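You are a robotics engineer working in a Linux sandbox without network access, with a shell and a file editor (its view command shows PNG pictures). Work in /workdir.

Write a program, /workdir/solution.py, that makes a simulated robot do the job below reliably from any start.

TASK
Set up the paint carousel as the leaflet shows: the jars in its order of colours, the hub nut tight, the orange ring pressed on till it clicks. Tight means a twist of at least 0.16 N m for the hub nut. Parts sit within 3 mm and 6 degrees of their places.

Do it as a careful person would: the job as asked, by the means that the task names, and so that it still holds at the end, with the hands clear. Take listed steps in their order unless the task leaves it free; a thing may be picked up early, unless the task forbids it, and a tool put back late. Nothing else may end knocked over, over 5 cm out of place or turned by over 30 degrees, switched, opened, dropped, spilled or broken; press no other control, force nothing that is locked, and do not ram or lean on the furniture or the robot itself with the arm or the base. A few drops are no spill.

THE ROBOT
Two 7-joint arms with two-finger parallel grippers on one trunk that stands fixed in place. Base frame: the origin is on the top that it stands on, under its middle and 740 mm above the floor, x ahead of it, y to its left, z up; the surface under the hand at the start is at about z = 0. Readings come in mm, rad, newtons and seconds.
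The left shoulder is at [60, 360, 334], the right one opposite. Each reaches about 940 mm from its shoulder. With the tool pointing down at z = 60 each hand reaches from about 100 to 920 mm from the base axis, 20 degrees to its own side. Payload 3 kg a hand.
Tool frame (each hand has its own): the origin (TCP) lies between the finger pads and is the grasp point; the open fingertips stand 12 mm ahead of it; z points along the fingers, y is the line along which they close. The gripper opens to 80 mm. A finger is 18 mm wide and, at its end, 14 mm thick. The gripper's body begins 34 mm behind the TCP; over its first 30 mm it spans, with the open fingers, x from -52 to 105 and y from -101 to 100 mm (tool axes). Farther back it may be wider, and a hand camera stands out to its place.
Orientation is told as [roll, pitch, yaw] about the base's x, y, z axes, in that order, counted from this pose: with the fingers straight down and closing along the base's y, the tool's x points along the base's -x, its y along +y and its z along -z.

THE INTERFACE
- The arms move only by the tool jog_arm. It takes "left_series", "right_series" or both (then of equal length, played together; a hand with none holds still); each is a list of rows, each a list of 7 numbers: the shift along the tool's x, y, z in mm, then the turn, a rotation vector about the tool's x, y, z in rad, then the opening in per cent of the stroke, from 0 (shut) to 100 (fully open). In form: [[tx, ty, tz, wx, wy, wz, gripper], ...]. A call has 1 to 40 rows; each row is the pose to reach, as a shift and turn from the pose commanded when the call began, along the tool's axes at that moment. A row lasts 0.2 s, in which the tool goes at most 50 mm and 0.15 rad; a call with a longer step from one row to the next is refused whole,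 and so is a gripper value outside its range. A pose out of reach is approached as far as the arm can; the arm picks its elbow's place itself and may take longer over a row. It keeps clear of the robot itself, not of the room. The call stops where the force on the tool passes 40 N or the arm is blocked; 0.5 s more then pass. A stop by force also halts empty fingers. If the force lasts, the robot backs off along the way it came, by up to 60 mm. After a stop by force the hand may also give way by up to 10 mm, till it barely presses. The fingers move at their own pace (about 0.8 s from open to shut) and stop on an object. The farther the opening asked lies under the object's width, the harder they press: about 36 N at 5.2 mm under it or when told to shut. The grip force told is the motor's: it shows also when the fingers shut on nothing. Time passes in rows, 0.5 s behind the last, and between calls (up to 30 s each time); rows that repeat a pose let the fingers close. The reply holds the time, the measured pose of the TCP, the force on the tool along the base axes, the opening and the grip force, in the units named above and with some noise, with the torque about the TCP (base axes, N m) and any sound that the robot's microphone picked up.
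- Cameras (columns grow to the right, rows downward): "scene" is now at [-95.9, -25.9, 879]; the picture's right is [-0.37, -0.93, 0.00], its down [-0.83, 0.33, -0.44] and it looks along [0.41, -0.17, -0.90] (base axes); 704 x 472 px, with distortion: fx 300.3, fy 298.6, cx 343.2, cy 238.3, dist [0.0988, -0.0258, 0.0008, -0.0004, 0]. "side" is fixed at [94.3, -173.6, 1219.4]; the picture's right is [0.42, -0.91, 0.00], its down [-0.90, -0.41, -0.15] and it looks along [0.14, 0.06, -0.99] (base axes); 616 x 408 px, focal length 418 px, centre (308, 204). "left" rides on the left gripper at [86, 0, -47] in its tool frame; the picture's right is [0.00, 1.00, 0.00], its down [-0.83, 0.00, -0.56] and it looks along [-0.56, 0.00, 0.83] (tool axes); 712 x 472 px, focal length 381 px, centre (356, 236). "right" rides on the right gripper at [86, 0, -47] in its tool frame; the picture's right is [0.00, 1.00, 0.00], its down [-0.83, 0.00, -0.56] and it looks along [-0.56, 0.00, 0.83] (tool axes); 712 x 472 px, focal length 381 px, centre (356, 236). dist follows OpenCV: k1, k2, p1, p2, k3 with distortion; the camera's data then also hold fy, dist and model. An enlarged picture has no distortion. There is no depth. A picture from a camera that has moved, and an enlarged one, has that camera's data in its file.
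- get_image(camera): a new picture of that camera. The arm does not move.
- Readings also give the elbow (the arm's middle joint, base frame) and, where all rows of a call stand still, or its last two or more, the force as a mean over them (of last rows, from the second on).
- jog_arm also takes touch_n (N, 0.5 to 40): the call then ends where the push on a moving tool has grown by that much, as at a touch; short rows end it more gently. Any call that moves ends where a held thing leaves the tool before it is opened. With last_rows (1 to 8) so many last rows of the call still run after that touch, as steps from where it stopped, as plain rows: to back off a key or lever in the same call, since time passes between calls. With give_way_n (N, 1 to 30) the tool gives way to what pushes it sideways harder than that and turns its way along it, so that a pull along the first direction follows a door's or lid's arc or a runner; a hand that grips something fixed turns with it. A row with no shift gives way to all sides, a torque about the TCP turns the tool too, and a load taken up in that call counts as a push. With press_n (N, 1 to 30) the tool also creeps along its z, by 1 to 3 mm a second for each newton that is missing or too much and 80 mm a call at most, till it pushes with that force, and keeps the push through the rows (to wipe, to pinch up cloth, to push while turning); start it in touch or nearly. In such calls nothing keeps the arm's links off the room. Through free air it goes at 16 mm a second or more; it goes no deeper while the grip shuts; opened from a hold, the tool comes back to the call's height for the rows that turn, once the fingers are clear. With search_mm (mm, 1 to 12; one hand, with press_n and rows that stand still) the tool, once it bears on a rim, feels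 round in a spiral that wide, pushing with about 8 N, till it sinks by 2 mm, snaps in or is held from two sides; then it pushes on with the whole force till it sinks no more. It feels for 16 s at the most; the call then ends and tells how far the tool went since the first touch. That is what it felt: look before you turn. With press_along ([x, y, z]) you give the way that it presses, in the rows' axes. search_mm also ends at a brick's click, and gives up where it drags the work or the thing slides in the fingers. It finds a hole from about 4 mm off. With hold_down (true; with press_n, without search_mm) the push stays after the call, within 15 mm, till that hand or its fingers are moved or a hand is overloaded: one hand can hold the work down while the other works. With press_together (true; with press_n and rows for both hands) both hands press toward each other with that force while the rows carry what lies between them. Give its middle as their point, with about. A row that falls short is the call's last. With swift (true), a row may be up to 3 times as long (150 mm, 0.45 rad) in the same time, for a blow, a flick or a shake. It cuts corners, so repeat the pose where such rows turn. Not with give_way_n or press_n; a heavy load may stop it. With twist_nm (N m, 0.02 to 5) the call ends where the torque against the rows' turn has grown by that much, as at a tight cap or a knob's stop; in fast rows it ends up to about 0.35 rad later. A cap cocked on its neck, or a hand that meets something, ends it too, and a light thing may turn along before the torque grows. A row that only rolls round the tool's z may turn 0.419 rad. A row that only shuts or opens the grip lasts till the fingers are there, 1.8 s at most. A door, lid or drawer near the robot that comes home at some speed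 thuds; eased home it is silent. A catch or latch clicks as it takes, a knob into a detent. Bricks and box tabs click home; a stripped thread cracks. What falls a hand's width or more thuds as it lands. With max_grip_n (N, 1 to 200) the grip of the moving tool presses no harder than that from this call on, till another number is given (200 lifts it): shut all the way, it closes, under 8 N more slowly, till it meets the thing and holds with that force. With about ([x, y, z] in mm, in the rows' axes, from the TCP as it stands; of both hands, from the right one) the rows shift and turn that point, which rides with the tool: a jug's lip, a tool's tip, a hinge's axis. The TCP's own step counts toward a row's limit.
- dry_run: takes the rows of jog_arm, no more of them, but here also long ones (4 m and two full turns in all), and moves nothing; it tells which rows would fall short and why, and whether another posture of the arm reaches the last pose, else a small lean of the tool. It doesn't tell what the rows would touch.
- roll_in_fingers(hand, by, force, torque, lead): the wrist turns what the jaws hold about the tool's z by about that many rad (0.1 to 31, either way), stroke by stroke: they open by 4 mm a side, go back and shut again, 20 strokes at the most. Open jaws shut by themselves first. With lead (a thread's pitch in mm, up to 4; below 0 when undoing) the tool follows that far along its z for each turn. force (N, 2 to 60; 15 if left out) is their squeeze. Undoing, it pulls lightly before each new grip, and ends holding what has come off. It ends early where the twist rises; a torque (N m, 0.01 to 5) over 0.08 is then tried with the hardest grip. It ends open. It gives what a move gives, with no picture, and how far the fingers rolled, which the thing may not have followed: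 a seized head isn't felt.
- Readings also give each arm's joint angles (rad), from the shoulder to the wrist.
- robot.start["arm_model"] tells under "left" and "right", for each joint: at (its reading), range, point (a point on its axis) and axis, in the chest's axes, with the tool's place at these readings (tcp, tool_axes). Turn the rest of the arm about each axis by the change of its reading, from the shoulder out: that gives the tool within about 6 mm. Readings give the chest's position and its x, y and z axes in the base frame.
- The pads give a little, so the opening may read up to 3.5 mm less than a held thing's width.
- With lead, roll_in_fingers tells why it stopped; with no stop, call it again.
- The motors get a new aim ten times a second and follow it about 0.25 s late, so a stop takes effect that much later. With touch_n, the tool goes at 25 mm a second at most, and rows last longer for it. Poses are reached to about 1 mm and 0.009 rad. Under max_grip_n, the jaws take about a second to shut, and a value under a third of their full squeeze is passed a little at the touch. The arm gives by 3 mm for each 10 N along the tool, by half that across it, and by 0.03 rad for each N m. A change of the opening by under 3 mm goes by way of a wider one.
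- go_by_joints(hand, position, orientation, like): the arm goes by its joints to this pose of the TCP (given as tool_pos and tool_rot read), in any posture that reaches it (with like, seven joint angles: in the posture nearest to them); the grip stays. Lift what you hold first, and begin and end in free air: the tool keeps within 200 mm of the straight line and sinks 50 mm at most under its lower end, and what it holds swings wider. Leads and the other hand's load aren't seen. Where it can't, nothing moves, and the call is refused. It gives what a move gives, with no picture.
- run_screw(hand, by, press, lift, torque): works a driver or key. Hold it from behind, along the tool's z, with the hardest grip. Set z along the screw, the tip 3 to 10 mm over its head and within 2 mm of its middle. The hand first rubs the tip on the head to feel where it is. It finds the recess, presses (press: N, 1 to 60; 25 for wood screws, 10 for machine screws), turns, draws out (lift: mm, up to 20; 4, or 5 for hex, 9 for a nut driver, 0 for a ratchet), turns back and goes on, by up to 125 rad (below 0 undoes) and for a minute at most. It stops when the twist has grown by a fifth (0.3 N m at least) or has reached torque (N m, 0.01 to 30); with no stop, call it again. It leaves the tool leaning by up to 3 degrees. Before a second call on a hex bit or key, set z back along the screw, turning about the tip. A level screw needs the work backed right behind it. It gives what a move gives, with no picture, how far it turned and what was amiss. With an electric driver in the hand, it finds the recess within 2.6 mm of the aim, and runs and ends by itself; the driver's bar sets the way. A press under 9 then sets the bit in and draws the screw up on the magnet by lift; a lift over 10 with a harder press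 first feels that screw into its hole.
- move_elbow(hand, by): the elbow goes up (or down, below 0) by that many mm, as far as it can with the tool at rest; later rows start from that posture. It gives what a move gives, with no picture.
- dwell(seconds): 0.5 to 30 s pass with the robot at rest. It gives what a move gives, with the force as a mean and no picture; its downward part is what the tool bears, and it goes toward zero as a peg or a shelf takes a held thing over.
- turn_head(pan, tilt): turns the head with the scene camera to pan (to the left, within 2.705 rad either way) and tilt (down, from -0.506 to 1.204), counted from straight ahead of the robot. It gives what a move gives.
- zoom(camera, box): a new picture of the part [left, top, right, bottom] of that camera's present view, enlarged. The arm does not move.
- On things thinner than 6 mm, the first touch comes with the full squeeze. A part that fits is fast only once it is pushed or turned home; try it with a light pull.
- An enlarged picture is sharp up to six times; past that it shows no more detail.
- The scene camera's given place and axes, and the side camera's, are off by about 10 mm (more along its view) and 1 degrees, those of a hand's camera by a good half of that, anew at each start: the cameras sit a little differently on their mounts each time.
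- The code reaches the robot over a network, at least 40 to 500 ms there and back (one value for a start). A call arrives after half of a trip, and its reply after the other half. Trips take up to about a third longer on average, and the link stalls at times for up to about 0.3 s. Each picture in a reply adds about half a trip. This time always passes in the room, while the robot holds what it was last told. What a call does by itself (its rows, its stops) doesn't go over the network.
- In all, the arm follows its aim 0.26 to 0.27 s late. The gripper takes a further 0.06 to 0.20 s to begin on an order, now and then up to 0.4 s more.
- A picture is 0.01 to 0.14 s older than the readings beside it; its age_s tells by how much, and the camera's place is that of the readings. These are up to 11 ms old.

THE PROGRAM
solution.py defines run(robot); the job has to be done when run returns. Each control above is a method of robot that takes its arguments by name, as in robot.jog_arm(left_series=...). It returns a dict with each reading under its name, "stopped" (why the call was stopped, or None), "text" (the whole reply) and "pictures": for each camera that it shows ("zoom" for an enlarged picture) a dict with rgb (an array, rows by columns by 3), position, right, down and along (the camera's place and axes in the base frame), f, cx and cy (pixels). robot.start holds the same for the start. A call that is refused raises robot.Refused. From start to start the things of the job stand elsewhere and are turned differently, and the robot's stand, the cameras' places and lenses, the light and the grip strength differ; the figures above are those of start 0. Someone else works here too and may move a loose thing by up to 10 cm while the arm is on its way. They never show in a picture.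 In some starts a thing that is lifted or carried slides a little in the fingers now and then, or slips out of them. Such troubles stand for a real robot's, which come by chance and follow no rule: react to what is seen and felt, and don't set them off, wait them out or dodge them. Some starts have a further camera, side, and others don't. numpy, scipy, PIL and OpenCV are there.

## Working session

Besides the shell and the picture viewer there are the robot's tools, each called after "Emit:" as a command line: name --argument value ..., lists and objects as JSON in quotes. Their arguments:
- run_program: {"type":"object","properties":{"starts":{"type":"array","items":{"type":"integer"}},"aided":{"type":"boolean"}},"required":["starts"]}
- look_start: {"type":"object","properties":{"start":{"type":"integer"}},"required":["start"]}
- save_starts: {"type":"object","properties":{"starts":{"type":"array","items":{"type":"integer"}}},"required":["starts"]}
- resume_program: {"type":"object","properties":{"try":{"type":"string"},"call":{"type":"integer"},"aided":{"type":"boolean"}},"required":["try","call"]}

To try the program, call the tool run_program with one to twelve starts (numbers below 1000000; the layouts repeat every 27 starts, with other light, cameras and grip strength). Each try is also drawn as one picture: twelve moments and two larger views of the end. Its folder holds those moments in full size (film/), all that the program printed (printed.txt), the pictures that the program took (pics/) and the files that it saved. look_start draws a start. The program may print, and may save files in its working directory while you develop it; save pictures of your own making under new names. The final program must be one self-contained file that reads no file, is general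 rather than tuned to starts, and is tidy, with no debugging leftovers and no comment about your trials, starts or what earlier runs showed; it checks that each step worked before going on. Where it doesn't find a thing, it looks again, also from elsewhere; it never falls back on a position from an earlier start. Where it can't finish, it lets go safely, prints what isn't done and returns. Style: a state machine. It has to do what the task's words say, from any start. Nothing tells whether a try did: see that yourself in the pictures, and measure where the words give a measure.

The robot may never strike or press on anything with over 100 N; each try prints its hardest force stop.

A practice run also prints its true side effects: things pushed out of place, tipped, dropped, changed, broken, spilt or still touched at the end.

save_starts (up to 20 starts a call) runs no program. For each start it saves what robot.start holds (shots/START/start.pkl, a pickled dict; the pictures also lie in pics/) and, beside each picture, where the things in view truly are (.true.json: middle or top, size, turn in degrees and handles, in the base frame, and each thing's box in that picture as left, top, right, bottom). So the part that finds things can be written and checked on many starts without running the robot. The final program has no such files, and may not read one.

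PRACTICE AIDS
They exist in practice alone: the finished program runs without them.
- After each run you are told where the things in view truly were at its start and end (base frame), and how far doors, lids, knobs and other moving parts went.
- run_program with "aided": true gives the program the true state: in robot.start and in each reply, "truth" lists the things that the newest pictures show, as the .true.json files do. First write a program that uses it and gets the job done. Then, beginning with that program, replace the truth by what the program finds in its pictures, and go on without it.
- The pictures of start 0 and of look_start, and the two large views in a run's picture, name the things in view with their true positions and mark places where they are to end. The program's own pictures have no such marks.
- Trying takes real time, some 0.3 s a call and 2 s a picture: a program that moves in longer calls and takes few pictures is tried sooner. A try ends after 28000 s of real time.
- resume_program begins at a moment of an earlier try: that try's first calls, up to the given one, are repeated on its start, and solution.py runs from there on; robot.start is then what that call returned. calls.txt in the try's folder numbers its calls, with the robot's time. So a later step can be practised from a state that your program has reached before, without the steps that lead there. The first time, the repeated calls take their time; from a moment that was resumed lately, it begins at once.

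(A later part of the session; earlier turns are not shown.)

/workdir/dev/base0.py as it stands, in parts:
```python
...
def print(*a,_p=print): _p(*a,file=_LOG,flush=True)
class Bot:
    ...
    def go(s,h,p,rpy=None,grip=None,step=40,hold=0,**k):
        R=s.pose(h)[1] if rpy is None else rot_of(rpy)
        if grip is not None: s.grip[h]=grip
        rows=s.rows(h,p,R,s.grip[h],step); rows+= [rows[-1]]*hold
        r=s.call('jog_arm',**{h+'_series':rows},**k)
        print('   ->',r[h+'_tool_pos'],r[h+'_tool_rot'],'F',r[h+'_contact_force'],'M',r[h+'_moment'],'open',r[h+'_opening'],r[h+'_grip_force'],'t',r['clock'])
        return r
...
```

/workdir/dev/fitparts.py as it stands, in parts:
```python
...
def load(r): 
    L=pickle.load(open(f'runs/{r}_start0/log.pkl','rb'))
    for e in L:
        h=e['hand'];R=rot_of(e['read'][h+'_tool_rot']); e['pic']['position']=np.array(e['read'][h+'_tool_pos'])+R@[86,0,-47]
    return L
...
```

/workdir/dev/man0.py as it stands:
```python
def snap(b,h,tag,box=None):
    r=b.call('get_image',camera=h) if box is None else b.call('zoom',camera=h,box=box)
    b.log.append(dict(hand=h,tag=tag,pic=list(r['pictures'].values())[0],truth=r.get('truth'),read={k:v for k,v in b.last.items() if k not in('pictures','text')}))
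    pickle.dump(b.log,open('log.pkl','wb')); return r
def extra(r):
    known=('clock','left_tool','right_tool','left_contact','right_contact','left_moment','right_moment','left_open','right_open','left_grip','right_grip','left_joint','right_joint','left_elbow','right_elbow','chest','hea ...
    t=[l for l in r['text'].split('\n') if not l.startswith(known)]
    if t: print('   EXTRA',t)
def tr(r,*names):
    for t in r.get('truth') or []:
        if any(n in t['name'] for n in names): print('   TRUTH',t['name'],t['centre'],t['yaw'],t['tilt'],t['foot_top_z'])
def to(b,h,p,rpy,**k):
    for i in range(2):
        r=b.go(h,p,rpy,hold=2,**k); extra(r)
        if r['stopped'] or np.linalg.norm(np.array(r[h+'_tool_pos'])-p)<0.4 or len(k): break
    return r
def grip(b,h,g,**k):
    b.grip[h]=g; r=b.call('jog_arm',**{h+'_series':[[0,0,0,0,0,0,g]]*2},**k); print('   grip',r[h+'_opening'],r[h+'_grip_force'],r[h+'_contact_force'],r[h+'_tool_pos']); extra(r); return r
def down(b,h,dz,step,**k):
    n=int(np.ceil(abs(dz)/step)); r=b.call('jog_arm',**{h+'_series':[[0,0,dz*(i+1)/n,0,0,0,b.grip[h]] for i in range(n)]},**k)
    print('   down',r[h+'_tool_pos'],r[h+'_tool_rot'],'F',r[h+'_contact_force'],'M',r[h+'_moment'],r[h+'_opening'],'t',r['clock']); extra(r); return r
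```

```bash
cd /workdir; cat dev/base0.py dev/kin0.py dev/man0.py dev/selfc.py
```

```text
import numpy as np, pickle, time, os, sys
from scipy.spatial.transform import Rotation as Rot
R0=np.diag([-1.,1.,-1.])
def rot_of(rpy): return Rot.from_euler('xyz',rpy).as_matrix()@R0
def rpy_of(R): return Rot.from_matrix(R@R0.T).as_euler('xyz')
_LOG=open("log.txt","w") if os.path.exists(".link") else sys.stdout
def print(*a,_p=print): _p(*a,file=_LOG,flush=True)
class Bot:
    def __init__(s,robot):
        s.r=robot; s.last=robot.start; s.grip={h:(100 if robot.start[h+'_opening']>70 else 0) for h in('left','right')}; s.log=[]
    def call(s,name,**k):
        t=time.time(); r=getattr(s.r,name)(**k)
        if 'clock' in r: s.last=r
        print(name,{a:b for a,b in k.items() if 'series' not in a},'%.1fs'%(time.time()-t),list(r.get('pictures',{})),r['stopped'])
        return r
    def pose(s,h): return np.array(s.last[h+'_tool_pos']),rot_of(s.last[h+'_tool_rot'])
    def rows(s,h,p,R,grip,step=40,ang=0.13):
        p0,Rr=s.pose(h); d=Rr.T@(np.array(p,float)-p0); w=Rot.from_matrix(Rr.T@R).as_rotvec()
        n=max(1,int(np.ceil(max(np.linalg.norm(d)/step,np.linalg.norm(w)/ang))))
        return [list(map(float,[*(d*(i+1)/n),*(w*(i+1)/n),grip])) for i in range(n)]
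    def go(s,h,p,rpy=None,grip=None,step=40,hold=0,**k):
        R=s.pose(h)[1] if rpy is None else rot_of(rpy)
        if grip is not None: s.grip[h]=grip
        rows=s.rows(h,p,R,s.grip[h],step); rows+= [rows[-1]]*hold
        r=s.call('jog_arm',**{h+'_series':rows},**k)
        print('   ->',r[h+'_tool_pos'],r[h+'_tool_rot'],'F',r[h+'_contact_force'],'M',r[h+'_moment'],'open',r[h+'_opening'],r[h+'_grip_force'],'t',r['clock'])
        return r
    def zoom_at(s,h,P,size):
        p,R=s.pose(h); c=p+R@np.array([86,0,-47.]); d=R.T@(np.array(P,float)-c)
        z=d@np.array([-.5627,0,.8267]); u=356+381*d[1]/z; v=236+381*(d@np.array([-.8267,0,-.5627]))/z
        hh=max(381*size/z/2,39.4); w=hh*712/472
        u=min(max(u,w),712-w); v=min(max(v,hh),472-hh)
        return s.call('zoom',camera=h,box=[u-w,v-hh,u+w,v+hh])
    def view(s,h,P,dist,yaw,pitch=0):
        R=rot_of([0,pitch,yaw]); c=np.array(P,float)-dist*(R@np.array([-.5627,0,.8267]))
        return s.go(h,c-R@np.array([86,0,-47.]),[0,pitch,yaw])
    def tryview(s,h,P,dist,yaw,pitch=0,size=None,tag=''):
        R=rot_of([0,pitch,yaw]); c=np.array(P,float)-dist*(R@np.array([-.5627,0,.8267]))
        p=c-R@np.array([86,0,-47.])
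        rows=s.rows(h,p,R,s.grip[h])
        r=s.r.dry_run(**{h+'_series':rows})
        if 'fall short' in r['text']:
            print('SKIP',h,P,dist,yaw,pitch,r['text']); return
        s.go(h,p,[0,pitch,yaw],hold=3)
        rd=s.last
        r=s.call('get_image',camera=h) if size is None else s.zoom_at(h,P,size)
        pic=list(r['pictures'].values())[0]
        s.log.append(dict(hand=h,tag=tag,pic=pic,read={k:v for k,v in rd.items() if k not in('pictures','text')}))
        pickle.dump(s.log,open('log.pkl','wb'))
def skew_rot(axis, q):
    K=np.array([[0,-axis[2],axis[1]],[axis[2],0,-axis[0]],[-axis[1],axis[0],0]])
    return np.eye(3)+np.sin(q)[:,None,None]*K+(1-np.cos(q))[:,None,None]*(K@K)
class Kin:
    def __init__(s,start,h):
        m=start['arm_model'][h]; c=np.array(start['chest position'])
        s.at=np.array(m['at']); s.lo,s.hi=np.array(m['range']).T
        s.pt=np.array(m['point'])+c; s.ax=np.array(m['axis'],float); s.ax/=np.linalg.norm(s.ax,axis=1)[:,None]
        s.tcp=np.array(m['tcp'])+c; s.Rt=np.array(m['tool_axes']).T; s.side=1 if h=='left' else -1
    def fk(s,q):
        q=np.atleast_2d(q); n=len(q); R=np.tile(np.eye(3),(n,1,1)); t=np.zeros((n,3)); P=[];A=[]
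        for j in range(7):
            P.append(R@s.pt[j]+t); A.append(R@s.ax[j])
            R=R@skew_rot(s.ax[j],q[:,j]-s.at[j]); t=P[-1]-R@s.pt[j]
        return R@s.tcp+t,R@s.Rt,np.stack(P,1),np.stack(A,1)
    def ik(s,p,R,q3,q=None,it=25):
        p=np.atleast_2d(p).astype(float); R=R.reshape(-1,3,3); n=len(p)
        if q is None:
            az=-s.side*np.arctan2(p[:,1]-s.pt[0,1],p[:,0]-s.pt[0,0])
            q=np.tile([0,0.1,0,2.2,0,0.85,0.],(n,1)); q[:,0]=az-q3; q[:,2]=q3
            _,R1,_,_=s.fk(q); D=R1.transpose(0,2,1)@R
            a=np.arctan2(D[:,1,0]-D[:,0,1],D[:,0,0]+D[:,1,1])*np.sign(s.ax[6]@s.Rt[:,2])
            mid=(s.lo[6]+s.hi[6])/2; q[:,6]=(a-mid+np.pi)%(2*np.pi)-np.pi+mid
        q=q.copy(); free=[0,1,3,4,5,6]
        for i in range(it):
            p1,R1,P,A=s.fk(q)
            e=np.concatenate([(p-p1)/300,Rot.from_matrix(R@R1.transpose(0,2,1)).as_rotvec()],1)
            J=np.concatenate([np.cross(A,p1[:,None]-P)/300,A],2)[:,free].transpose(0,2,1)
            d=np.linalg.solve(J.transpose(0,2,1)@J+1e-3*np.eye(6),(J.transpose(0,2,1)@e[:,:,None]))[:,:,0]
            d*=np.minimum(1,0.5/np.maximum(np.abs(d).max(1),1e-9))[:,None]
            q[:,free]+=d; q=np.clip(q,s.lo,s.hi)
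        ok=(np.linalg.norm(e[:,:3],axis=1)*300<1)&(np.linalg.norm(e[:,3:],axis=1)<0.005)
        return q,ok
def jgo(b,h,p,rpy,q3s=(0,-.4,.4,-.8,.8,-1.2,1.2)):
    k=Kin(b.r.start,h); R=rot_of(rpy); n=len(q3s)
    q,ok=k.ik(np.tile(p,(n,1)),np.tile(R,(n,1,1)),np.array(q3s))
    for qi in q[ok]:
        try:
            t0=b.last['clock']
            r=b.call('go_by_joints',hand=h,position=[float(x) for x in p],orientation=[float(x) for x in rpy],like=[float(x) for x in qi])
            print('  like',np.round(qi,2),'got',r[h+'_joint angles'],'err',np.round(np.array(r[h+'_tool_pos'])-p,1),'dt',round(r['clock']-t0,1))
            return r
        except b.r.Refused as e: print('  refused',np.round(qi,2),e)
    print('  NO WAY',h,p,rpy,ok)
def jview(b,h,P,dist,yaw,pitch=0,size=None,tag=''):
    R=rot_of([0,pitch,yaw]); c=np.array(P,float)-dist*(R@np.array([-.5627,0,.8267]))
    p=c-R@np.array([86,0,-47.])
    if jgo(b,h,p,[0,pitch,yaw]) is None: return
    rd=b.call('dwell',seconds=0.5)
    r=b.call('get_image',camera=h) if size is None else b.zoom_at(h,P,size)
    pic=list(r['pictures'].values())[0]
    b.log.append(dict(hand=h,tag=tag,pic=pic,truth=r.get('truth'),read={k:v for k,v in rd.items() if k not in('pictures','text')}))
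    pickle.dump(b.log,open('log.pkl','wb'))
def snap(b,h,tag,box=None):
    r=b.call('get_image',camera=h) if box is None else b.call('zoom',camera=h,box=box)
    b.log.append(dict(hand=h,tag=tag,pic=list(r['pictures'].values())[0],truth=r.get('truth'),read={k:v for k,v in b.last.items() if k not in('pictures','text')}))
    pickle.dump(b.log,open('log.pkl','wb')); return r
def extra(r):
    known=('clock','left_tool','right_tool','left_contact','right_contact','left_moment','right_moment','left_open','right_open','left_grip','right_grip','left_joint','right_joint','left_elbow','right_elbow','chest','head','left joints','right joints')
    t=[l for l in r['text'].split('\n') if not l.startswith(known)]
    if t: print('   EXTRA',t)
def tr(r,*names):
    for t in r.get('truth') or []:
        if any(n in t['name'] for n in names): print('   TRUTH',t['name'],t['centre'],t['yaw'],t['tilt'],t['foot_top_z'])
def to(b,h,p,rpy,**k):
    for i in range(2):
        r=b.go(h,p,rpy,hold=2,**k); extra(r)
        if r['stopped'] or np.linalg.norm(np.array(r[h+'_tool_pos'])-p)<0.4 or len(k): break
    return r
def grip(b,h,g,**k):
    b.grip[h]=g; r=b.call('jog_arm',**{h+'_series':[[0,0,0,0,0,0,g]]*2},**k); print('   grip',r[h+'_opening'],r[h+'_grip_force'],r[h+'_contact_force'],r[h+'_tool_pos']); extra(r); return r
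def down(b,h,dz,step,**k):
    n=int(np.ceil(abs(dz)/step)); r=b.call('jog_arm',**{h+'_series':[[0,0,dz*(i+1)/n,0,0,0,b.grip[h]] for i in range(n)]},**k)
    print('   down',r[h+'_tool_pos'],r[h+'_tool_rot'],'F',r[h+'_contact_force'],'M',r[h+'_moment'],r[h+'_opening'],'t',r['clock']); extra(r); return r
exec(open('dev/base0.py').read()); exec(open('dev/kin0.py').read())
np.set_printoptions(precision=2,suppress=True,linewidth=200)
st=pickle.load(open('shots/0/start.pkl','rb')); K={h:Kin(st,h) for h in('left','right')}
def unit(v): return v/np.linalg.norm(v,axis=-1,keepdims=True)
def balls(k,q):
    p,R,P,A=k.fk(q); s=-k.side
    S,U,E,W,F=P[:,1],P[:,2],P[:,3],P[:,4],P[:,6]; a2=A[:,1]*s;a4=A[:,3]*s;a6=A[:,5]*s; f=A[:,4]*s; z=R[:,:,2]; up=np.array([0,0,1.])
    near=[(S-up*170,60),(S-up*110-a2*20,60),(S-up*50-a2*55,58),(S-a2*75,57),(S,57),(S+a2*75,57),(S+.2*(U-S)+a2*55,58),(S+.4*(U-S)+a2*15,60),(S+.6*(U-S),58)]
    mid=[(S+.8*(U-S),58),(E+a4*55,57),(E-a4*55,57),(W-f*290,58),(W-f*220,56),(W-f*165+a6*35,48)]
    far=[(W-f*110+a6*80,32),(W-f*60+a6*85,36),(W+a6*75,55),(W,54),(F-z*115,52),(F-z*75,48),(F-z*35,48)]
    far+=[(p+R@np.array([x,y,zz]),r) for x,y,zz,r in [(0,y,zz,26) for y in(-76,-38,0,38,76) for zz in(-58,-85)]+[(82,0,-55,24),(45,0,-65,24),(-28,0,-60,24),(0,45,-12,14),(0,-45,-12,14)]]
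    f=lambda L:(np.stack([c for c,r in L],1),np.array([r for c,r in L]))
    return f(near),f(mid),f(far)
def gap(a,b):
    d=np.linalg.norm(a[0][:,:,None]-b[0][:,None],axis=-1)-a[1][:,None]-b[1]; d=d.reshape(len(d),-1); return d.min(1),np.unravel_index(d.argmin(1),(len(a[1]),len(b[1])))
S=pickle.load(open('runs/009_start0/S.pkl','rb'))
for s in S:
    h=s['h']; o='left' if h=='right' else 'right'
    n,m,f=balls(K[h],np.array([s['q']])); no,mo,fo=balls(K[o],np.array([s['qo']]))
    pole=(np.array([[[-7-.183*(z-104),0,z] for z in range(104,900,20)]]),np.full(40,14.))
    b0=lambda sg:(np.array([[[60,sg*360,70],[0,sg*360,60],[-30,sg*360,50]]]),np.array([75,85,80.]))
    cat=lambda *a:(np.concatenate([x[0] for x in a],1),np.concatenate([x[1] for x in a]))
    g=[gap(f,n),gap(cat(m,f),pole),gap(f,b0(K[h].side)),gap(cat(m,f),cat(no,mo,b0(K[o].side)))]
    if h=='right' or 'other' in str(s['why']): print(h[0],np.round(s['p']),[(int(x[0][0]),int(x[1][0][0]),int(x[1][1][0])) for x in g],'other' if 'other' in str(s['why']) else 'body' if 'body' in str(s['why']) else 'joint')
```

```bash
cd /workdir; cat dev/vis0.py dev/fitbase.py dev/fitparts.py; cat dev/e8.py
```

```text
import numpy as np, cv2, pickle
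from scipy.spatial.transform import Rotation as Rot
from scipy.optimize import least_squares
from PIL import Image
np.set_printoptions(precision=2,suppress=True,linewidth=200)
class View:
    def __init__(s,pic,mount=np.zeros(6)):
        s.rgb=pic['rgb']; s.img=cv2.GaussianBlur(pic['rgb'].astype(np.float32),(0,0),0.7)
        s.R0=Rot.from_matrix(np.array([pic['right'],pic['down'],pic['along']]).T).as_matrix(); s.p0=np.array(pic['position'],float)
        s.f=pic['f']; s.c=np.array([pic['cx'],pic['cy']])-0.5; s.set(mount)
    def set(s,m):
        s.R=s.R0@Rot.from_rotvec(m[3:]).as_matrix(); s.p=s.p0+s.R0@m[:3]; return s
    def project(s,P):
        d=(np.asarray(P,float)-s.p)@s.R; return d[...,:2]/d[...,2:]*s.f+s.c
    def ray(s,uv):
        uv=np.asarray(uv,float); return np.concatenate([(uv-s.c)/s.f,np.ones(uv.shape[:-1]+(1,))],-1)@s.R.T
    def on_plane(s,uv,z):
        d=s.ray(uv); return s.p+d*((z-s.p[2])/d[...,2:])
    def sample(s,uv):
        return cv2.remap(s.img,uv[...,0].astype(np.float32),uv[...,1].astype(np.float32),cv2.INTER_LINEAR,borderMode=cv2.BORDER_REPLICATE)
    def edges(s,P,T,reach):
        u=s.project(P); t=s.project(P+T*0.1)-u; t/=np.linalg.norm(t,axis=1,keepdims=True); n=t[:,::-1]*[1,-1]
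        o=np.arange(-reach-1,reach+1.01,0.5)
        pr=sum(s.sample(u[:,None]+o[None,:,None]*n[:,None]+k*t[:,None]) for k in(-1.5,0,1.5))/3
        g=np.linalg.norm(pr[:,2:]-pr[:,:-2],axis=2); o=o[1:-1]
        i=np.clip((g*np.exp(-0.5*(o/reach)**2)).argmax(1),1,len(o)-2); k=np.arange(len(u))
        a,b,c=g[k,i-1],g[k,i],g[k,i+1]
        off=o[i]+0.5*np.clip(0.5*(a-c)/np.minimum(a-2*b+c,-1e-6),-1,1)
        h,w=s.img.shape[:2]; ok=(b>=a)&(b>=c)&(b>6)&(u[:,0]>3)&(u[:,0]<w-4)&(u[:,1]>3)&(u[:,1]<h-4)
        return u+off[:,None]*n,n,ok,b
def triang(vs,uvs):
    A=np.zeros((3,3));b=np.zeros(3)
    for v,uv in zip(vs,uvs):
        d=v.ray(uv); d/=np.linalg.norm(d); M=np.eye(3)-np.outer(d,d); A+=M; b+=M@v.p
    return np.linalg.solve(A,b)
def circle(c,r,n,sign=1):
    a=np.arange(n)*2*np.pi/n; N=np.stack([np.cos(a),np.sin(a)],1); return np.array(c)+r*N,sign*N
def rect(c,h,n,sign=1,inset=4):
    P=[];N=[]
    for ax in(0,1):
        for sg in(-1,1):
            t=np.linspace(-1,1,n)*(h[1-ax]-inset); p=np.zeros((n,2)); p[:,ax]=sg*h[ax]; p[:,1-ax]=t; m=np.zeros((n,2)); m[:,ax]=sg*sign
            P.append(p+c);N.append(m)
    return np.vstack(P),np.vstack(N)
def rz(a): return np.array([[np.cos(a),-np.sin(a),0],[np.sin(a),np.cos(a),0],[0,0,1]])
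def hits_box(P,c,lo,hi):
    d=c-P; d=np.where(np.abs(d)<1e-9,1e-9,d); a=(lo-P)/d; b=(hi-P)/d
    t0=np.minimum(a,b).max(1); t1=np.maximum(a,b).min(1); return (t0<t1)&(t1>0.002)&(t0<1)
def ba(views,hands,model,D,free,mounts,reaches,fixmount=False,verbose=True,scale=0.4):
    keys=list(free); hs=sorted(set(hands))
    def unpack(x):
        d=dict(D); d.update(zip(keys,x[:len(keys)]))
        m=dict(mounts) if fixmount else {h:x[len(keys)+6*i:len(keys)+6*i+6]*[1,1,1,.003,.003,.003] for i,h in enumerate(hs)}
        return d,m
    x=np.r_[[D[k] for k in keys],[] if fixmount else np.concatenate([mounts[h]/[1,1,1,.003,.003,.003] for h in hs])]
    for reach in reaches:
        d,m=unpack(x); obs=[]
        for v,h in zip(views,hands):
            v.set(m[h]); P,T,vis,sel=model(d,v.p,None)
            mmpx=np.median(np.linalg.norm(P-v.p,axis=1))/v.f
            uv,n,ok,g=v.edges(P,T,max(2,reach/mmpx)); obs.append((uv,n,ok&vis,sel,mmpx))
        def res(x):
            d,m=unpack(x); out=[]
            for v,h,(uv,n,ok,sel,mmpx) in zip(views,hands,obs):
                v.set(m[h]); P=model(d,v.p,sel)[0]; out.append((((v.project(P)-uv)*n).sum(1)*mmpx)[ok])
            return np.concatenate(out)
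        r=least_squares(res,x,loss='cauchy',f_scale=max(scale*0.4,reach/5),max_nfev=15); x=r.x
        if verbose: print(reach,len(r.fun),'med',np.median(np.abs(r.fun)).round(3),'p80',np.percentile(np.abs(r.fun),80).round(3))
    d,m=unpack(x)
    for v,h in zip(views,hands): v.set(m[h])
    return d,m,obs
def draw(v,P,name,k=1,extra=None):
    im=cv2.resize(v.rgb,None,fx=k,fy=k,interpolation=cv2.INTER_CUBIC)
    for u in v.project(P):
        if np.abs(u).max()<5000: cv2.circle(im,tuple(np.round((u+.5)*k-.5).astype(int)),1,(0,255,0),-1)
    Image.fromarray(im).save(name)
exec(open('dev/vis0.py').read())
import sys
exec(open('dev/base0.py').read())
L=pickle.load(open('runs/005_start0/log.pkl','rb'))
L=[e for e in L if e['tag'] in('base','shaft')]+[e for e in pickle.load(open('runs/004_start0/log.pkl','rb')) if e['tag']=='base']
if len(sys.argv)>1:
    a=np.radians(34.24); Rn=np.array([[0,1,0],[-np.cos(a),0,-np.sin(a)],[-np.sin(a),0,np.cos(a)]]).T
    for e in L:
        h=e['hand'];R=rot_of(e['read'][h+'_tool_rot']); e['pic']['position']=np.array(e['read'][h+'_tool_pos'])+R@[86,0,-47]
        if sys.argv[1]=='2': e['pic']['right'],e['pic']['down'],e['pic']['along']=(R@Rn).T
V=[View(e['pic']) for e in L]; H=[e['hand'] for e in L]
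D=dict(x=318,y=-162,a=0.,z0=0,hp=4,px=76,py0=-222,py1=76,bx=55.5,by=56.5,hb=42,fil=2.5,rx=-37,ry=-182,ro=33,ri=26.5,hr=16,sx=41,sy=-181,sox=23.5,soy=31.5,six=19,siy=26.5,hs=14,rc=12,hc=46,rs=3.2,hst=99,ox=0,oy=0)
def model(d,cam,sel):
    R=rz(d['a']); o=np.array([d['x'],d['y'],d['z0']]); c=(cam-o)@R
    parts=[(rect([0,(d['py0']+d['py1'])/2],[d['px'],(d['py1']-d['py0'])/2],30),0,d['hp'],0),
      (rect([0,0],[d['bx'],d['by']],20,inset=6),d['hp'],d['hb'],d['fil']),
      (circle([d['rx'],d['ry']],d['ro'],48),d['hp'],d['hr'],0),(circle([d['rx'],d['ry']],d['ri'],48,-1),d['hp'],d['hr'],0),
      (rect([d['sx'],d['sy']],[d['sox'],d['soy']],10),d['hp'],d['hs'],0),(rect([d['sx'],d['sy']],[d['six'],d['siy']],10,-1),d['hp'],d['hs'],0),
      (circle([d['ox'],d['oy']],d['rc'],40),d['hc'],d['hc'],0),(circle([d['ox'],d['oy']],d['rs'],24),d['hst'],d['hst'],0)]
    PP=[];TT=[];F=[]
    for i,((p,n),z0,z1,fil) in enumerate(parts):
        face=((c[:2]-p)*n).sum(1)>0 if sel is None else sel[i]; F.append(face)
        z=np.where(face,z0,z1).astype(float)
        if fil:
            s=((c[:2]-p)*n).sum(1); ang=np.arctan2(-s,c[2]-z1)
            p=np.where(face[:,None],p,p-n*(fil*(1-np.cos(ang)))[:,None]); z=np.where(face,z,z1-fil*(1-np.sin(ang)))
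        PP.append(np.c_[p,z]); TT.append(np.c_[-n[:,1],n[:,0],0*z])
    P=np.vstack(PP);T=np.vstack(TT)
    vis=~hits_box(P,c,np.array([-d['bx']+1.5,-d['by']+1.5,0]),np.array([d['bx']-1.5,d['by']-1.5,d['hb']-1.5]))&~hits_box(P,c,np.array([-8,-8,d['hc']]),np.array([8,8,85]))
    return P@R.T+o,T@R.T,vis,F
m={'left':np.zeros(6),'right':np.zeros(6)}
D,m,obs=ba(V,H,model,D,['x','y','a'],m,[8,6,4])
D,m,obs=ba(V,H,model,D,[k for k in D],m,[4,3,2,1.5,1,.7,.7])
print({k:round(float(v),4 if k=='a' else 2) for k,v in D.items()}); print({h:np.r_[v[:3],v[3:]*1000] for h,v in m.items()})
if len(sys.argv)==1:
  pickle.dump((D,m),open('dev/base_fit.pkl','wb'))
  for i in (0,2,7,8):
    P,T,vis,_=model(D,V[i].p,None); draw(V[i],P[vis],f'v/f{i}.png')
exec(open('dev/vis0.py').read())
exec(open('dev/base0.py').read())
src=open('dev/fitbase.py').read(); exec(src[src.index('def model'):src.index("m={'left'")])
def load(r): 
    L=pickle.load(open(f'runs/{r}_start0/log.pkl','rb'))
    for e in L:
        h=e['hand'];R=rot_of(e['read'][h+'_tool_rot']); e['pic']['position']=np.array(e['read'][h+'_tool_pos'])+R@[86,0,-47]
    return L
A=load('005');B=load('006');C=load('007')
D,m=pickle.load(open('dev/base_fit.pkl','rb'))
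D.update(x=320,y=-160,a=0,z0=0,hp=5.5,px=74.2,py0=-214,py1=74,bx=54.8,by=54.8,hb=45,fil=3.2,rx=-35,ry=-175,ro=30.5,ri=26.5,hr=21.3,sx=40,sy=-175,sox=23,soy=30,six=19,siy=26,hs=13.7,rc=12.2,hc=49.8,rs=3.8,hst=99.5,ox=0,oy=0)
L=[e for e in A+C if e['tag']=='base']
V=[View(e['pic']) for e in L]; H=[e['hand'] for e in L]
D,m,obs=ba(V,H,model,D,['x','y','a'],m,[3,1.5,.8])
D,m,obs=ba(V,H,model,D,['x','y','a','z0','hp','hb','hr','hs','hc','hst'],m,[.8,.7])
print({k:round(float(v),4 if k=='a' else 2) for k,v in D.items()}); print({h:np.r_[v[:3],v[3:]*1000] for h,v in m.items()})
pickle.dump((D,m),open('dev/base_fit2.pkl','wb'))
def rev(specs):
    def model(d,cam,sel):
        PP=[];TT=[];VV=[]
        for r,z,side in specs:
            p,n=circle([d['x'],d['y']],d[r],60); zz=d[z] if isinstance(z,str) else z
            s=((cam[:2]-p)*n).sum(1)/np.linalg.norm(cam[:2]-p,axis=1)
            PP.append(np.c_[p,np.full(60,zz)]);TT.append(np.c_[-n[:,1],n[:,0],np.zeros(60)]);VV.append(np.ones(60,bool) if side==0 else s*side>0.1)
        return np.vstack(PP),np.vstack(TT),np.concatenate(VV),None
    return model
def fit(name,es,d,specs,re=[3,2,1,.6,.5]):
    V=[View(e['pic']) for e in es]; H=[e['hand'] for e in es]; mo=rev(specs)
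    d,_,_=ba(V,H,mo,d,['x','y'],m,[4,3],True,False)
    d,_,_=ba(V,H,mo,d,list(d),m,re,True,False)
    print(name,{k:round(float(v),2) for k,v in d.items()})
    P,T,vis,_=mo(d,V[-1].p,None); draw(V[-1],P[vis],f'v/p_{name}.png')
T=lambda L,t:[e for e in L if e['tag']==t]
v=View(B[1]['pic'],m['right']); c=v.on_plane(np.array([337,82])/.67,16)
fit('nut',B[1:5],dict(x=c[0],y=c[1],r=15.5,h=16,ri=4.6,rb=16,hb=3),[('r','h',-1),('ri','h',0),('rb','hb',1)],[1.5,1,.6,.5])
fit('bearing',T(B,'bearing'),dict(x=94,y=-160,r=24,ri=13),[('r',12,0),('ri',12,0)],[1,.6])
fit('ring',T(C,'ring'),dict(x=470,y=225,r=30,h=12,ri=16,rb=30),[('r','h',-1),('ri','h',0),('rb',0,1)])
fit('cup',T(C,'cup'),dict(x=512,y=5,r=26,h=56,ri=23,rb=25),[('r','h',-1),('ri','h',0),('rb',0.5,1)],[1.5,1,.6])
fit('scrub',T(C,'scrub'),dict(x=419,y=-37,r=6,h=48,rb=19.5),[('r','h',-1),('rb',0.5,1)],[1.5,1,.6])
fit('jar',T(C,'jar'),dict(x=392,y=331,r=17.7,h=42,rb=16.5),[('r','h',-1),('rb',0.5,1)],[1.5,1,.6])
def ttm(d,cam,sel):
    PP=[];TT=[];VV=[]
    def add(c,r,z,side,k):
        p,n=circle(c,r,k); s=((cam[:2]-p)*n).sum(1)/np.linalg.norm(cam[:2]-p,axis=1)
        PP.append(np.c_[p,np.full(k,z)]);TT.append(np.c_[-n[:,1],n[:,0],np.zeros(k)]);VV.append(np.ones(k,bool) if side==0 else s*side>0.1)
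    o=np.array([d['x'],d['y']]); e=lambda a:np.array([np.cos(a+d['a']),np.sin(a+d['a'])])
    for k in range(4): add(o+d['Rd']*e(k*np.pi/2),d['rd'],d['hd'],0,24)
    for k in range(12):
        add(o+d['Rs']*e(k*np.pi/6),d['so'],d['hs'],0,24); add(o+d['Rs']*e(k*np.pi/6),d['si'],d['hs'],0,24)
    add(o,d['rh'],d['hh'],-1,40); add(o,d['R'],d['hp'],-1,60); add(o,d['rb'],d['hh'],0,30)
    return np.vstack(PP),np.vstack(TT),np.concatenate(VV),None
es=T(A,'table')+T(B,'table'); V=[View(e['pic']) for e in es]; H=[e['hand'] for e in es]
d=dict(x=321,y=-549,a=np.radians(22),Rd=52,rd=8,hd=4,Rs=90,so=21,si=18,hs=16,rh=19,hh=32,R=113,hp=4,rb=9)
d,_,_=ba(V,H,ttm,d,['x','y','a','Rd','Rs','hs','hd'],m,[3,2],True,False); d,_,_=ba(V,H,ttm,d,list(d),m,[2,1.5,1,.7,.6],True,True)
print({k:round(float(v),3) for k,v in d.items()})
P,_,vis,_=ttm(d,V[0].p,None); draw(V[0],P[vis],'v/p_tt.png')
P,_,vis,_=ttm(d,V[3].p,None); draw(V[3],P[vis],'v/p_tt2.png')
def run(robot):
    b=Bot(robot)
    rows={}
    for h,sg in (('left',1),('right',-1)):
        p,R=b.pose(h); rows[h]=b.rows(h,[min(p[0],520),p[1],410],R,100)
    n=max(len(r) for r in rows.values())
    b.call('jog_arm',**{h+'_series':r+[r[-1]]*(n-len(r)) for h,r in rows.items()})
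    park=lambda h,sg: jgo(b,h,[300,sg*780,410],[0,0,sg*1.05])
    park('right',-1)
    for h,sg in (('left',1),('right',-1)):
        for cam,pitch,yaw in ((([400,380,480],0.35,0),([200,170,480],0.6,0)) if sg>0 else (([200,-170,480],0.6,0),([400,-250,480],0.35,0))):
            R=rot_of([0,pitch,yaw]); p=np.array(cam)-R@[86,0,-47]
            if jgo(b,h,p,[0,pitch,yaw]): b.call('dwell',seconds=0.5); snap(b,h,'survey')
        park(h,sg)
    b.call('turn_head',pan=0,tilt=1.1)
    r=b.call('zoom',camera='scene',box=[100,50,604,388]); b.log.append(dict(hand='scene',tag='scene',pic=r['pictures']['zoom'],truth=r.get('truth'))); pickle.dump(b.log,open('log.pkl','wb'))
    if robot.start['left_tool_pos'][0]==562.0:
        for yaw in (0,1.57,-1.57):
            jgo(b,'right',[430,-130,250],[0,0,yaw]); jview(b,'left',[430,-130,300],420,-1.57,-0.97,260,'hand')
        grip(b,'right',30); b.call('dwell',seconds=0.5); r=b.zoom_at('left',[430,-130,265],90); b.log.append(dict(hand='left',tag='hand',pic=r['pictures']['zoom'],read={k:v for k,v in b.last.items() if k not in('pictures','text')})); pickle.dump(b.log,open('log.pkl','wb'))
```

```bash
cd /workdir; ls start0/pics v shots/0 shots/0/pics runs/008_start0 runs/008_start0/*/ | head -120; cat dev/e7.py dev/e6.py
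```

```text
runs/008_start0:
calls.txt
film
film.png
log.pkl
pics
printed.txt
solution.py

runs/008_start0/film/:
00_0s.png
01_6s.png
02_19s.png
03_27s.png
04_36s.png
05_43s.png
06_53s.png
07_64s.png
08_71s.png
09_77s.png
10_92s.png
11_92s.png

runs/008_start0/pics/:
000_left.json
000_left.png
000_right.json
000_right.png
000_scene.json
000_scene.png
000_side.json
000_side.png
007_left.json
007_left.png
012_left.json
012_left.png
016_left.json
016_left.png
020_left.json
020_left.png
023_left.json
023_left.png
035_right.json
035_right.png
041_right.json
041_right.png
045_right.json
045_right.png
048_right.json
048_right.png
057_right.json
057_right.png
063_right.json
063_right.png
066_right.json
066_right.png

shots/0:
pics
start.pkl

shots/0/pics:
000_left.json
000_left.png
000_left.true.json
000_right.json
000_right.png
000_right.true.json
000_scene.json
000_scene.png
000_scene.true.json
000_side.json
000_side.png
000_side.true.json

start0/pics:
000_left.json
000_left.png
000_right.json
000_right.png
000_scene.json
000_scene.png
000_side.json
000_side.png

v:
a.png
b.png
f0.png
f2.png
f7.png
f8.png
h0.png
h1.png
h2.png
h3.png
l00.png
l01.png
l02.png
l03.png
l04.png
l05.png
l06.png
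l07.png
l08.png
l09.png
l10.png
l11.png
l12.png
l13.png
l14.png
l15.png
l16.png
l17.png
l18.png
leaf.png
m00.png
m01.png
m02.png
m03.png
def run(robot):
    b=Bot(robot); S=[]
    rng=np.random.default_rng(0)
    for h,o in (('right','left'),('left','right')):
        sg=1 if h=='left' else -1
        jgo(b,o,[250,-sg*700,350],[0,0,-sg*1.0])
        jobs=[]
        for az,z,yaw in [(0,75,0),(0,75,1.5),(0,75,-1.5),(0,75,3.0),(0,150,0),(0,150,1.5),(0,150,-1.5),(0,250,0),(0,250,2.5),(-.9,75,0),(-.9,75,1.5),(-.9,75,-1.5),(-1.2,130,3.0),(0.5,350,0)]:
            a=az*sg; jobs.append(([60+380*np.cos(a),sg*360+380*np.sin(a),max(z,135)],[60+100*np.cos(a),sg*360+100*np.sin(a),z],a+yaw*sg,z))
        for p0,p1,yaw in [((200,0),(0,0),0),((200,0),(0,0),3.0),((200,0),(0,0),1.57),((200,60),(-50,60),3.0),((200,-70),(-50,-70),3.0),((200,-120),(-50,-120),1.57),((200,-200),(-50,-200),1.57),((120,-100),(40,-330),1.57),((220,-330),(60,-330),3.0)]:
            for z in (75,):
                jobs.append(([p0[0],p0[1]*sg,135],[p1[0],p1[1]*sg,z],-yaw*sg,z))
        for p0,p1,yaw,z in jobs:
            if jgo(b,h,[p0[0],p0[1],max(p0[2],170)],[0,0,yaw],q3s=(0,-.8)) is None: continue
            pm=np.array(p0)+(np.array(p1)-p0)*0.15; pm[2]=z
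            if z<130 and np.hypot(pm[0]-320,pm[1]+200)<230: pm=np.array(p0)+(np.array(p1)-p0)*0.15; pm[2]=z=p1[2]=110 if np.hypot(pm[0]-320,pm[1]+160)<170 else z
            b.go(h,pm)
            r=b.go(h,p1,step=20,hold=1)
            why=[l for l in r['text'].split('\n') if 'reach' in l or 'stopped' in l]
            print('SAMPLE',h,p0,p1,round(yaw,2),r[h+'_tool_pos'],r[h+'_tool_rot'],r[h+'_joint angles'],[w[-95:] for w in why])
            S.append(dict(h=h,q=r[h+'_joint angles'],qo=r[o+'_joint angles'],why=why,p=r[h+'_tool_pos'],rot=r[h+'_tool_rot']))
            pickle.dump(S,open('S.pkl','wb'))
            b.go(h,pm,[0,0,yaw]); b.go(h,[p0[0],p0[1],max(p0[2],170)])
    jgo(b,'left',[250,700,350],[0,0,1.0])
    for P,yaw,pitch,d in [([0,0,100],1.9,-0.2,450),([0,0,100],2.8,-0.3,450),([0,200,100],2.3,-0.4,550)]:
        jview(b,'right',P,d,yaw,pitch,None,'room')
def run(robot):
    b=Bot(robot)
    jgo(b,'right',[250,-700,350],[0,0,-1.0])
    h='left'
    for yaw in (-2.6,-3.0,-2.0,-1.5):
        r=jgo(b,h,[94,-160.3,130],[0,0,yaw],q3s=(-.4,-.8,0,.4,.8))
        if r:
            d=robot.dry_run(left_series=[[0,0,115,0,0,0,80]]); print(d['text'])
            if 'short' not in d['text']: break
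    b.grip[h]=85
    to(b,h,[94,-160.3,40],[0,0,yaw]); snap(b,h,'bearing pre')
    down(b,h,24,6)
    grip(b,h,0,max_grip_n=20)
    down(b,h,-120,30); tr(snap(b,h,'bearing held'),'bear')
    to(b,h,[320,-160,140],[0,0,-1.5]); tr(snap(b,h,'bearing over'),'bear')
    down(b,h,60,5,touch_n=4)
    down(b,h,22,1,touch_n=3); tr(snap(b,h,'bearing low'),'bear')
    grip(b,h,85)
    down(b,h,-100,30); tr(snap(b,h,'bearing done'),'bear')
    jgo(b,'left',[250,700,350],[0,0,1.0])
    h='right'
    a=0.382
    yaw=a-np.pi/2
    jgo(b,h,[320.9,-549.2,120],[0,0,yaw])
    to(b,h,[320.9,-549.2,50],[0,0,yaw],grip=75);
    to(b,h,[320.9,-549.2,22],[0,0,yaw]);
    grip(b,h,0)
    down(b,h,-130,20); r=b.call('dwell',seconds=1); extra(r); print(r[h+'_moment']); tr(snap(b,h,'table held'),'turn')
    to(b,h,[320,-160,150],[0,0,np.pi/2]); to(b,h,[320,-160,130],[0,0,np.pi/2]); tr(snap(b,h,'table over'),'turn')
    down(b,h,30,2,touch_n=4)
    down(b,h,26,1,touch_n=4); tr(snap(b,h,'table low'),'turn')
    grip(b,h,75)
    down(b,h,-100,30); tr(snap(b,h,'table done'),'turn','bear')
    jgo(b,h,[455,-323.9,130],[0,0,0])
    to(b,h,[455,-323.9,40],[0,0,0],grip=65); to(b,h,[455,-323.9,16],[0,0,0])
    grip(b,h,0,max_grip_n=20)
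    down(b,h,-125,30); snap(b,h,'nut held')
    to(b,h,[320,-160,140],[0,0,0]);to(b,h,[320,-160,125],[0,0,0]); snap(b,h,'nut over')
    down(b,h,20,0.5,touch_n=3); snap(b,h,'nut touch')
```

View /workdir/start0/pics/000_scene.png

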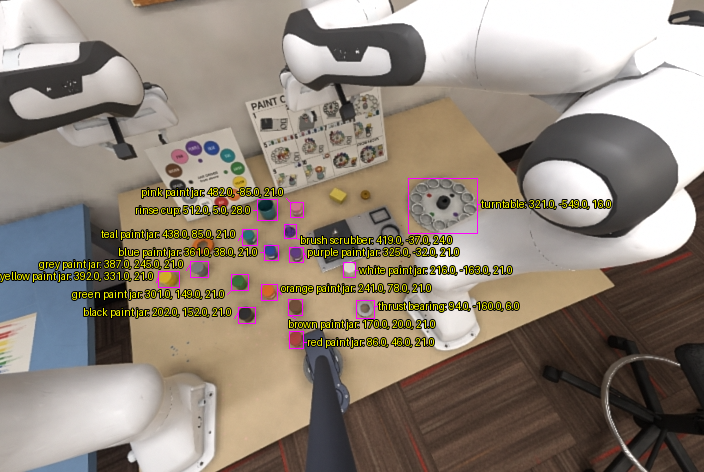

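View /workdir/v/leaf.png

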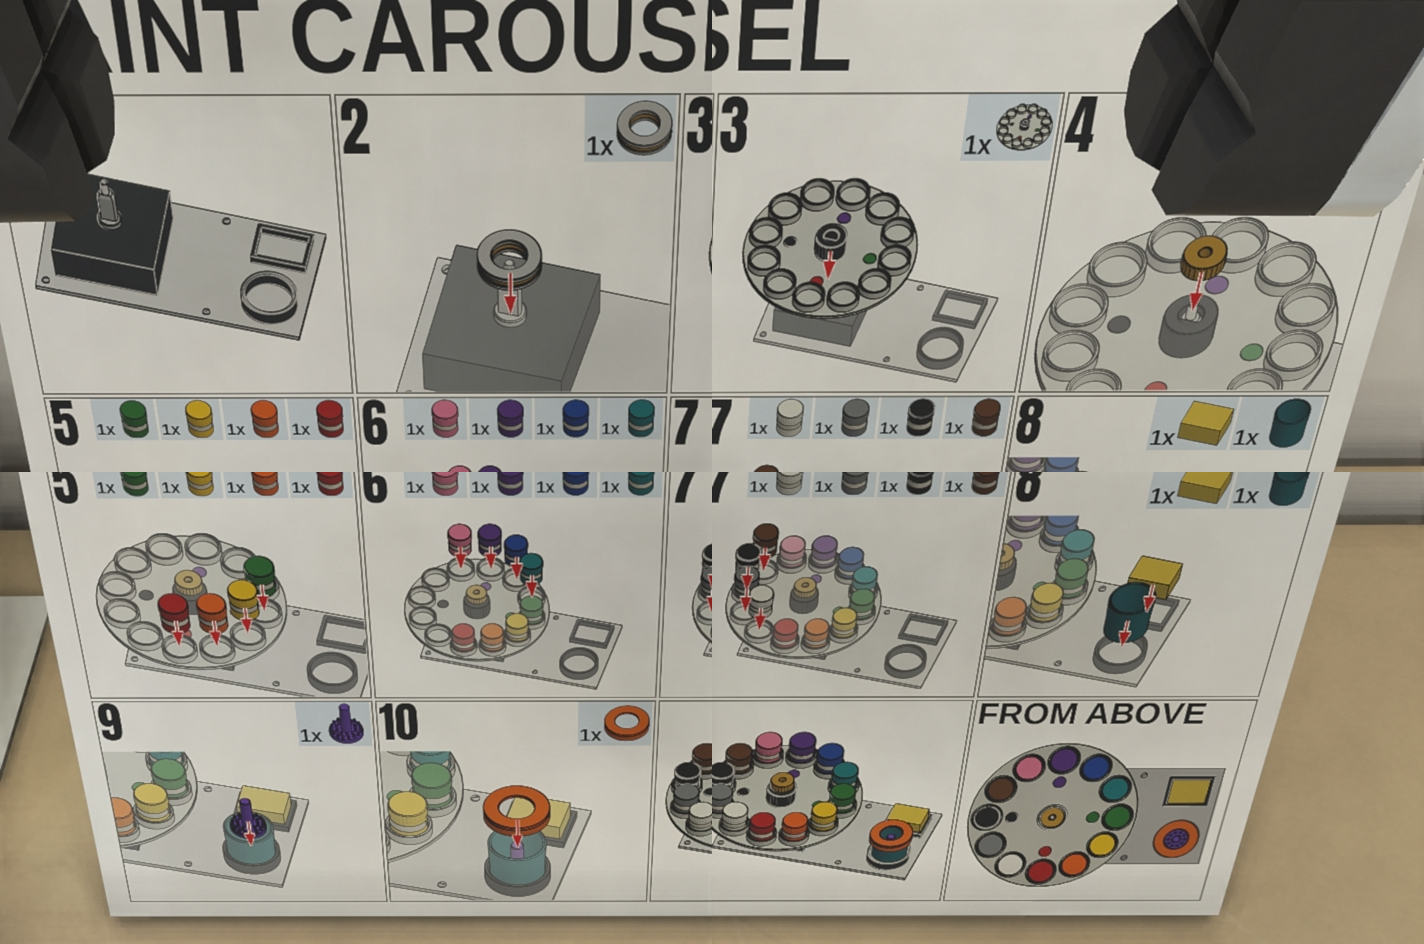

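```bash
cd /workdir; cut -c1-170 runs/008_start0/calls.txt | head -50; python3 - <<'E'
import pickle,numpy as np
np.set_printoptions(precision=2,suppress=True,linewidth=200)
S=pickle.load(open('runs/009_start0/S.pkl','rb'))
for s in S[:22]: print(s['h'],np.round(s['p']),np.array(s['rot']),np.array(s['q']),[w[-60:] for w in s['why']])
st=pickle.load(open('shots/0/start.pkl','rb')); print(st['arm_model'])
E
```

```text
1 2.8 s go_by_joints
2 6.4 s go_by_joints
3 6.6 s dry_run
4 8.3 s jog_arm
5 9.7 s jog_arm
6 9.8 s get_image
7 11.5 s jog_arm
8 13.7 s jog_arm
9 15.3 s jog_arm
10 15.5 s get_image
11 18.6 s jog_arm
12 19.9 s jog_arm
13 20.1 s get_image
14 23.3 s jog_arm
15 27.2 s jog_arm
16 27.4 s get_image
17 28.9 s jog_arm
18 30.4 s jog_arm
19 30.6 s get_image
20 36.1 s go_by_joints
21 38.1 s go_by_joints
22 39.6 s jog_arm
23 40.9 s jog_arm
24 42.5 s jog_arm
25 44.0 s jog_arm
26 46.1 s jog_arm
27 47.8 s dwell
28 48.0 s get_image
29 51.2 s jog_arm
30 52.2 s jog_arm
31 53.1 s jog_arm
32 54.0 s jog_arm
33 54.2 s get_image
34 58.1 s jog_arm
35 64.0 s jog_arm
36 64.2 s get_image
37 65.9 s jog_arm
38 67.4 s jog_arm
39 67.6 s get_image
40 70.5 s go_by_joints
41 72.2 s jog_arm
42 73.6 s jog_arm
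43 74.9 s jog_arm
44 77.1 s jog_arm
45 78.9 s jog_arm
46 79.1 s get_image
47 81.5 s jog_arm
48 82.9 s jog_arm
49 84.2 s jog_arm
50 85.5 s jog_arm
right [ 307. -359.   74.] [ 0. -0.  0.] [ 2.06  0.83 -1.47  3.03  1.57  0.83 -0.94] ['its end (1 is at the shoulder); short by 8.0 mm and 0.0 rad)']
right [ 307. -361.   75.] [ 0.  -0.  -1.5] [ 2.06  0.82 -1.48  3.03  1.56  0.81  0.56] ['its end (1 is at the shoulder); short by 9.0 mm and 0.0 rad)']
right [ 307. -360.   75.] [0.   0.01 1.5 ] [ 2.07  0.85 -1.48  3.03  1.57  0.85 -2.43] ['its end (1 is at the shoulder); short by 9.0 mm and 0.0 rad)']
right [ 355. -360.   74.] [ 0.  0. -3.] [ 0.05 -0.02 -0.05  3.03 -0.02  0.13 -3.27] ['ts end (1 is at the shoulder); short by 17.0 mm and 0.0 rad)']
right [ 336. -360.  150.] [-0.  0.  0.] [ 0.78 -0.74 -1.09  3.03 -0.99  0.8   0.65] ["m would meet the robot's body; short by 17.0 mm and 0.0 rad)"]
right [ 327. -360.  150.] [ 0.  -0.  -1.5] [-0.89 -1.04  1.28  3.03  1.22  1.07  0.73] ["rm would meet the robot's body; short by 7.0 mm and 0.0 rad)"]
right [ 336. -359.  150.] [-0.  -0.   1.5] [ 0.79 -0.75 -1.1   3.03 -1.    0.81 -0.84] ["m would meet the robot's body; short by 17.0 mm and 0.0 rad)"]
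right [ 294. -359.  250.] [-0.  0. -0.] [-0.77 -1.39  0.86  3.03  0.84  1.46 -0.68] ["m would meet the robot's body; short by 15.0 mm and 0.0 rad)"]
right [ 278. -360.  251.] [ 0.  -0.  -2.5] [ 0.95 -1.72 -0.96  3.03 -0.98  1.78 -2.92] ['ts end (1 is at the shoulder); short by 18.0 mm and 0.0 rad)']
right [ 221. -158.  110.] [ 0.  -0.   0.9] [-0.09 -1.36  1.59  3.03  1.57  1.36 -0.88] ['ts end (1 is at the shoulder); short by 19.0 mm and 0.0 rad)']
right [ 222. -155.  110.] [ 0.   0.  -0.6] [-0.08 -0.92  1.47  3.03  1.39  0.93  0.65] ['its end (1 is at the shoulder); short by 4.0 mm and 0.0 rad)']
right [ 221. -158.  110.] [0.   0.01 2.4 ] [-0.09 -1.35  1.6   3.03  1.57  1.35 -2.37] ['ts end (1 is at the shoulder); short by 19.0 mm and 0.0 rad)']
right [ 161. -101.  129.] [-0.   0.  -1.8] [ 2.   -0.58 -1.11  3.03 -0.98  0.63 -2.65] ["m would meet the robot's body; short by 20.0 mm and 0.0 rad)"]
right [ 161. -415.  349.] [-0.   0.  -0.5] [-0.48 -1.69 -0.    3.   -0.01  1.83  0.01] ["m would meet the robot's body; short by 15.0 mm and 0.0 rad)"]
right [119.   1.  76.] [-0. -0.  0.] [ 1.24  0.1   0.14  2.82 -0.09  0.22  1.47] ["rm would meet the robot's body; short by 5.0 mm and 0.0 rad)"]
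right [68. -0. 75.] [-0. -0.  3.] [ 1.41  0.1   0.13  2.84 -0.05  0.2  -1.42] ["m would meet the robot's body; short by 12.0 mm and 0.0 rad)"]
right [116.   0.  75.] [-0.    0.    1.57] [ 1.24  0.11  0.16  2.82 -0.09  0.21 -0.09] ["m would meet the robot's body; short by 21.0 mm and 0.0 rad)"]
right [ 36. -60.  75.] [ 0. -0.  3.] [ 1.4  -0.01  0.27  3.02  0.05  0.14 -1.38] ["rm would meet the robot's body; short by 7.0 mm and 0.0 rad)"]
right [54. 70. 75.] [0. 0. 3.] [ 0.75  0.32  0.72  2.59 -0.6   0.38 -0.98] ["rm would meet the robot's body; short by 8.0 mm and 0.0 rad)"]
right [ 23. 120.  74.] [-0.    0.    1.57] [ 0.46  0.73  1.09  2.36 -1.1   0.73  0.82] ["m would meet the robot's body; short by 14.0 mm and 0.0 rad)"]
right [-31. 201.  77.] [0.   0.   1.57] [ 1.04  0.62  0.67  2.11 -0.65  0.63  0.59] ["m would meet the robot's body; short by 18.0 mm and 0.0 rad)"]
right [ 84. 204.  75.] [0.   0.   1.57] [ 1.47  0.47  0.06  2.16 -0.05  0.52 -0.01] [' arm would meet the other arm; short by 20.0 mm and 0.0 rad)']
{'left': {'at': [0.21886, -0.0747, 0.08133, 2.1204, 0.00681, 1.09554, 0.29688], 'range': [[-2.86234, 2.86234], [-1.72788, 1.72788], [-2.86234, 2.86234], [0.10472, 3.03687], [-2.86234, 2.86234], [-0.57596, 3.12414], [-3.64774, 2.07694]], 'point': [[60.0, 360.0, 0.0], [60.0, 360.0, 0.0], [37.0, 365.1, 315.2], [115.6, 340.8, 321.3], [478.0, 229.4, 219.0], [478.0, 229.4, 219.0], [562.2, 203.6, 112.0]], 'axis': [[0.0, 0.0, -1.0], [0.2171, 0.9762, 0.0], [0.0728, -0.0162, -0.9972], [0.2954, 0.9554, 0.0061], [-0.8503, 0.26, 0.4575], [0.2924, 0.9563, 0.0], [-0.0001, 0.0, 1.0]], 'slides': [False, False, False, False, False, False, False], 'tcp': [562.2, 203.6, 12.0], 'tool_axes': [[-1.0, 0.0, -0.0001], [0.0, 1.0, 0.0], [0.0001, 0.0, -1.0]]}, 'right': {'at': [0.11973, -0.37682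, 0.18256, 2.34258, 0.07261, 1.17112, 0.26145], 'range': [[-2.86234, 2.86234], [-1.72788, 1.72788], [-2.86234, 2.86234], [0.10472, 3.03687], [-2.86234, 2.86234], [-0.57596, 3.12414], [-3.64774, 2.07694]], 'point': [[60.0, -360.0, 0.0], [60.0, -360.0, 0.0], [-55.5, -373.9, 293.9], [17.6, -350.0, 323.7], [388.7, -244.5, 250.1], [388.7, -244.5, 250.1], [473.7, -221.8, 143.1]], 'axis': [[0.0, 0.0, 1.0], [-0.1194, 0.9928, 0.0], [-0.3654, -0.044, 0.9298], [-0.285, 0.9562, -0.0668], [0.8899, 0.2381, -0.3892], [-0.2584, 0.966, 0.0], [-0.0001, 0.0, -1.0]], 'slides': [False, False, False, False, False, False, False], 'tcp': [473.7, -221.8, 43.1], 'tool_axes': [[-1.0, 0.0, 0.0001], [0.0, 1.0, 0.0], [-0.0001, 0.0, -1.0]]}}
```

```bash
cd /workdir; cat > dev/e9.py <<'E'
def run(robot):
    b=Bot(robot); h='right'; b.grip[h]=0
    y0=0.382-np.pi/2; y1=np.pi/2
    for p,f in (([420,-470,150],.25),([430,-330,150],.55),([380,-210,150],.85)):
        r=b.go(h,p,[0,0,y0+(y1-y0)*f]); extra(r)
    to(b,h,[320,-160,150],[0,0,y1]); to(b,h,[320,-160,130],[0,0,y1]); tr(snap(b,h,'table over'),'turn')
    down(b,h,30,2,touch_n=4); tr(snap(b,h,'table mid'),'turn')
    down(b,h,26,1,touch_n=4); tr(snap(b,h,'table low'),'turn')
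E
cat dev/base0.py dev/kin0.py dev/man0.py dev/e9.py > solution.py
```

```text
(no output)
```

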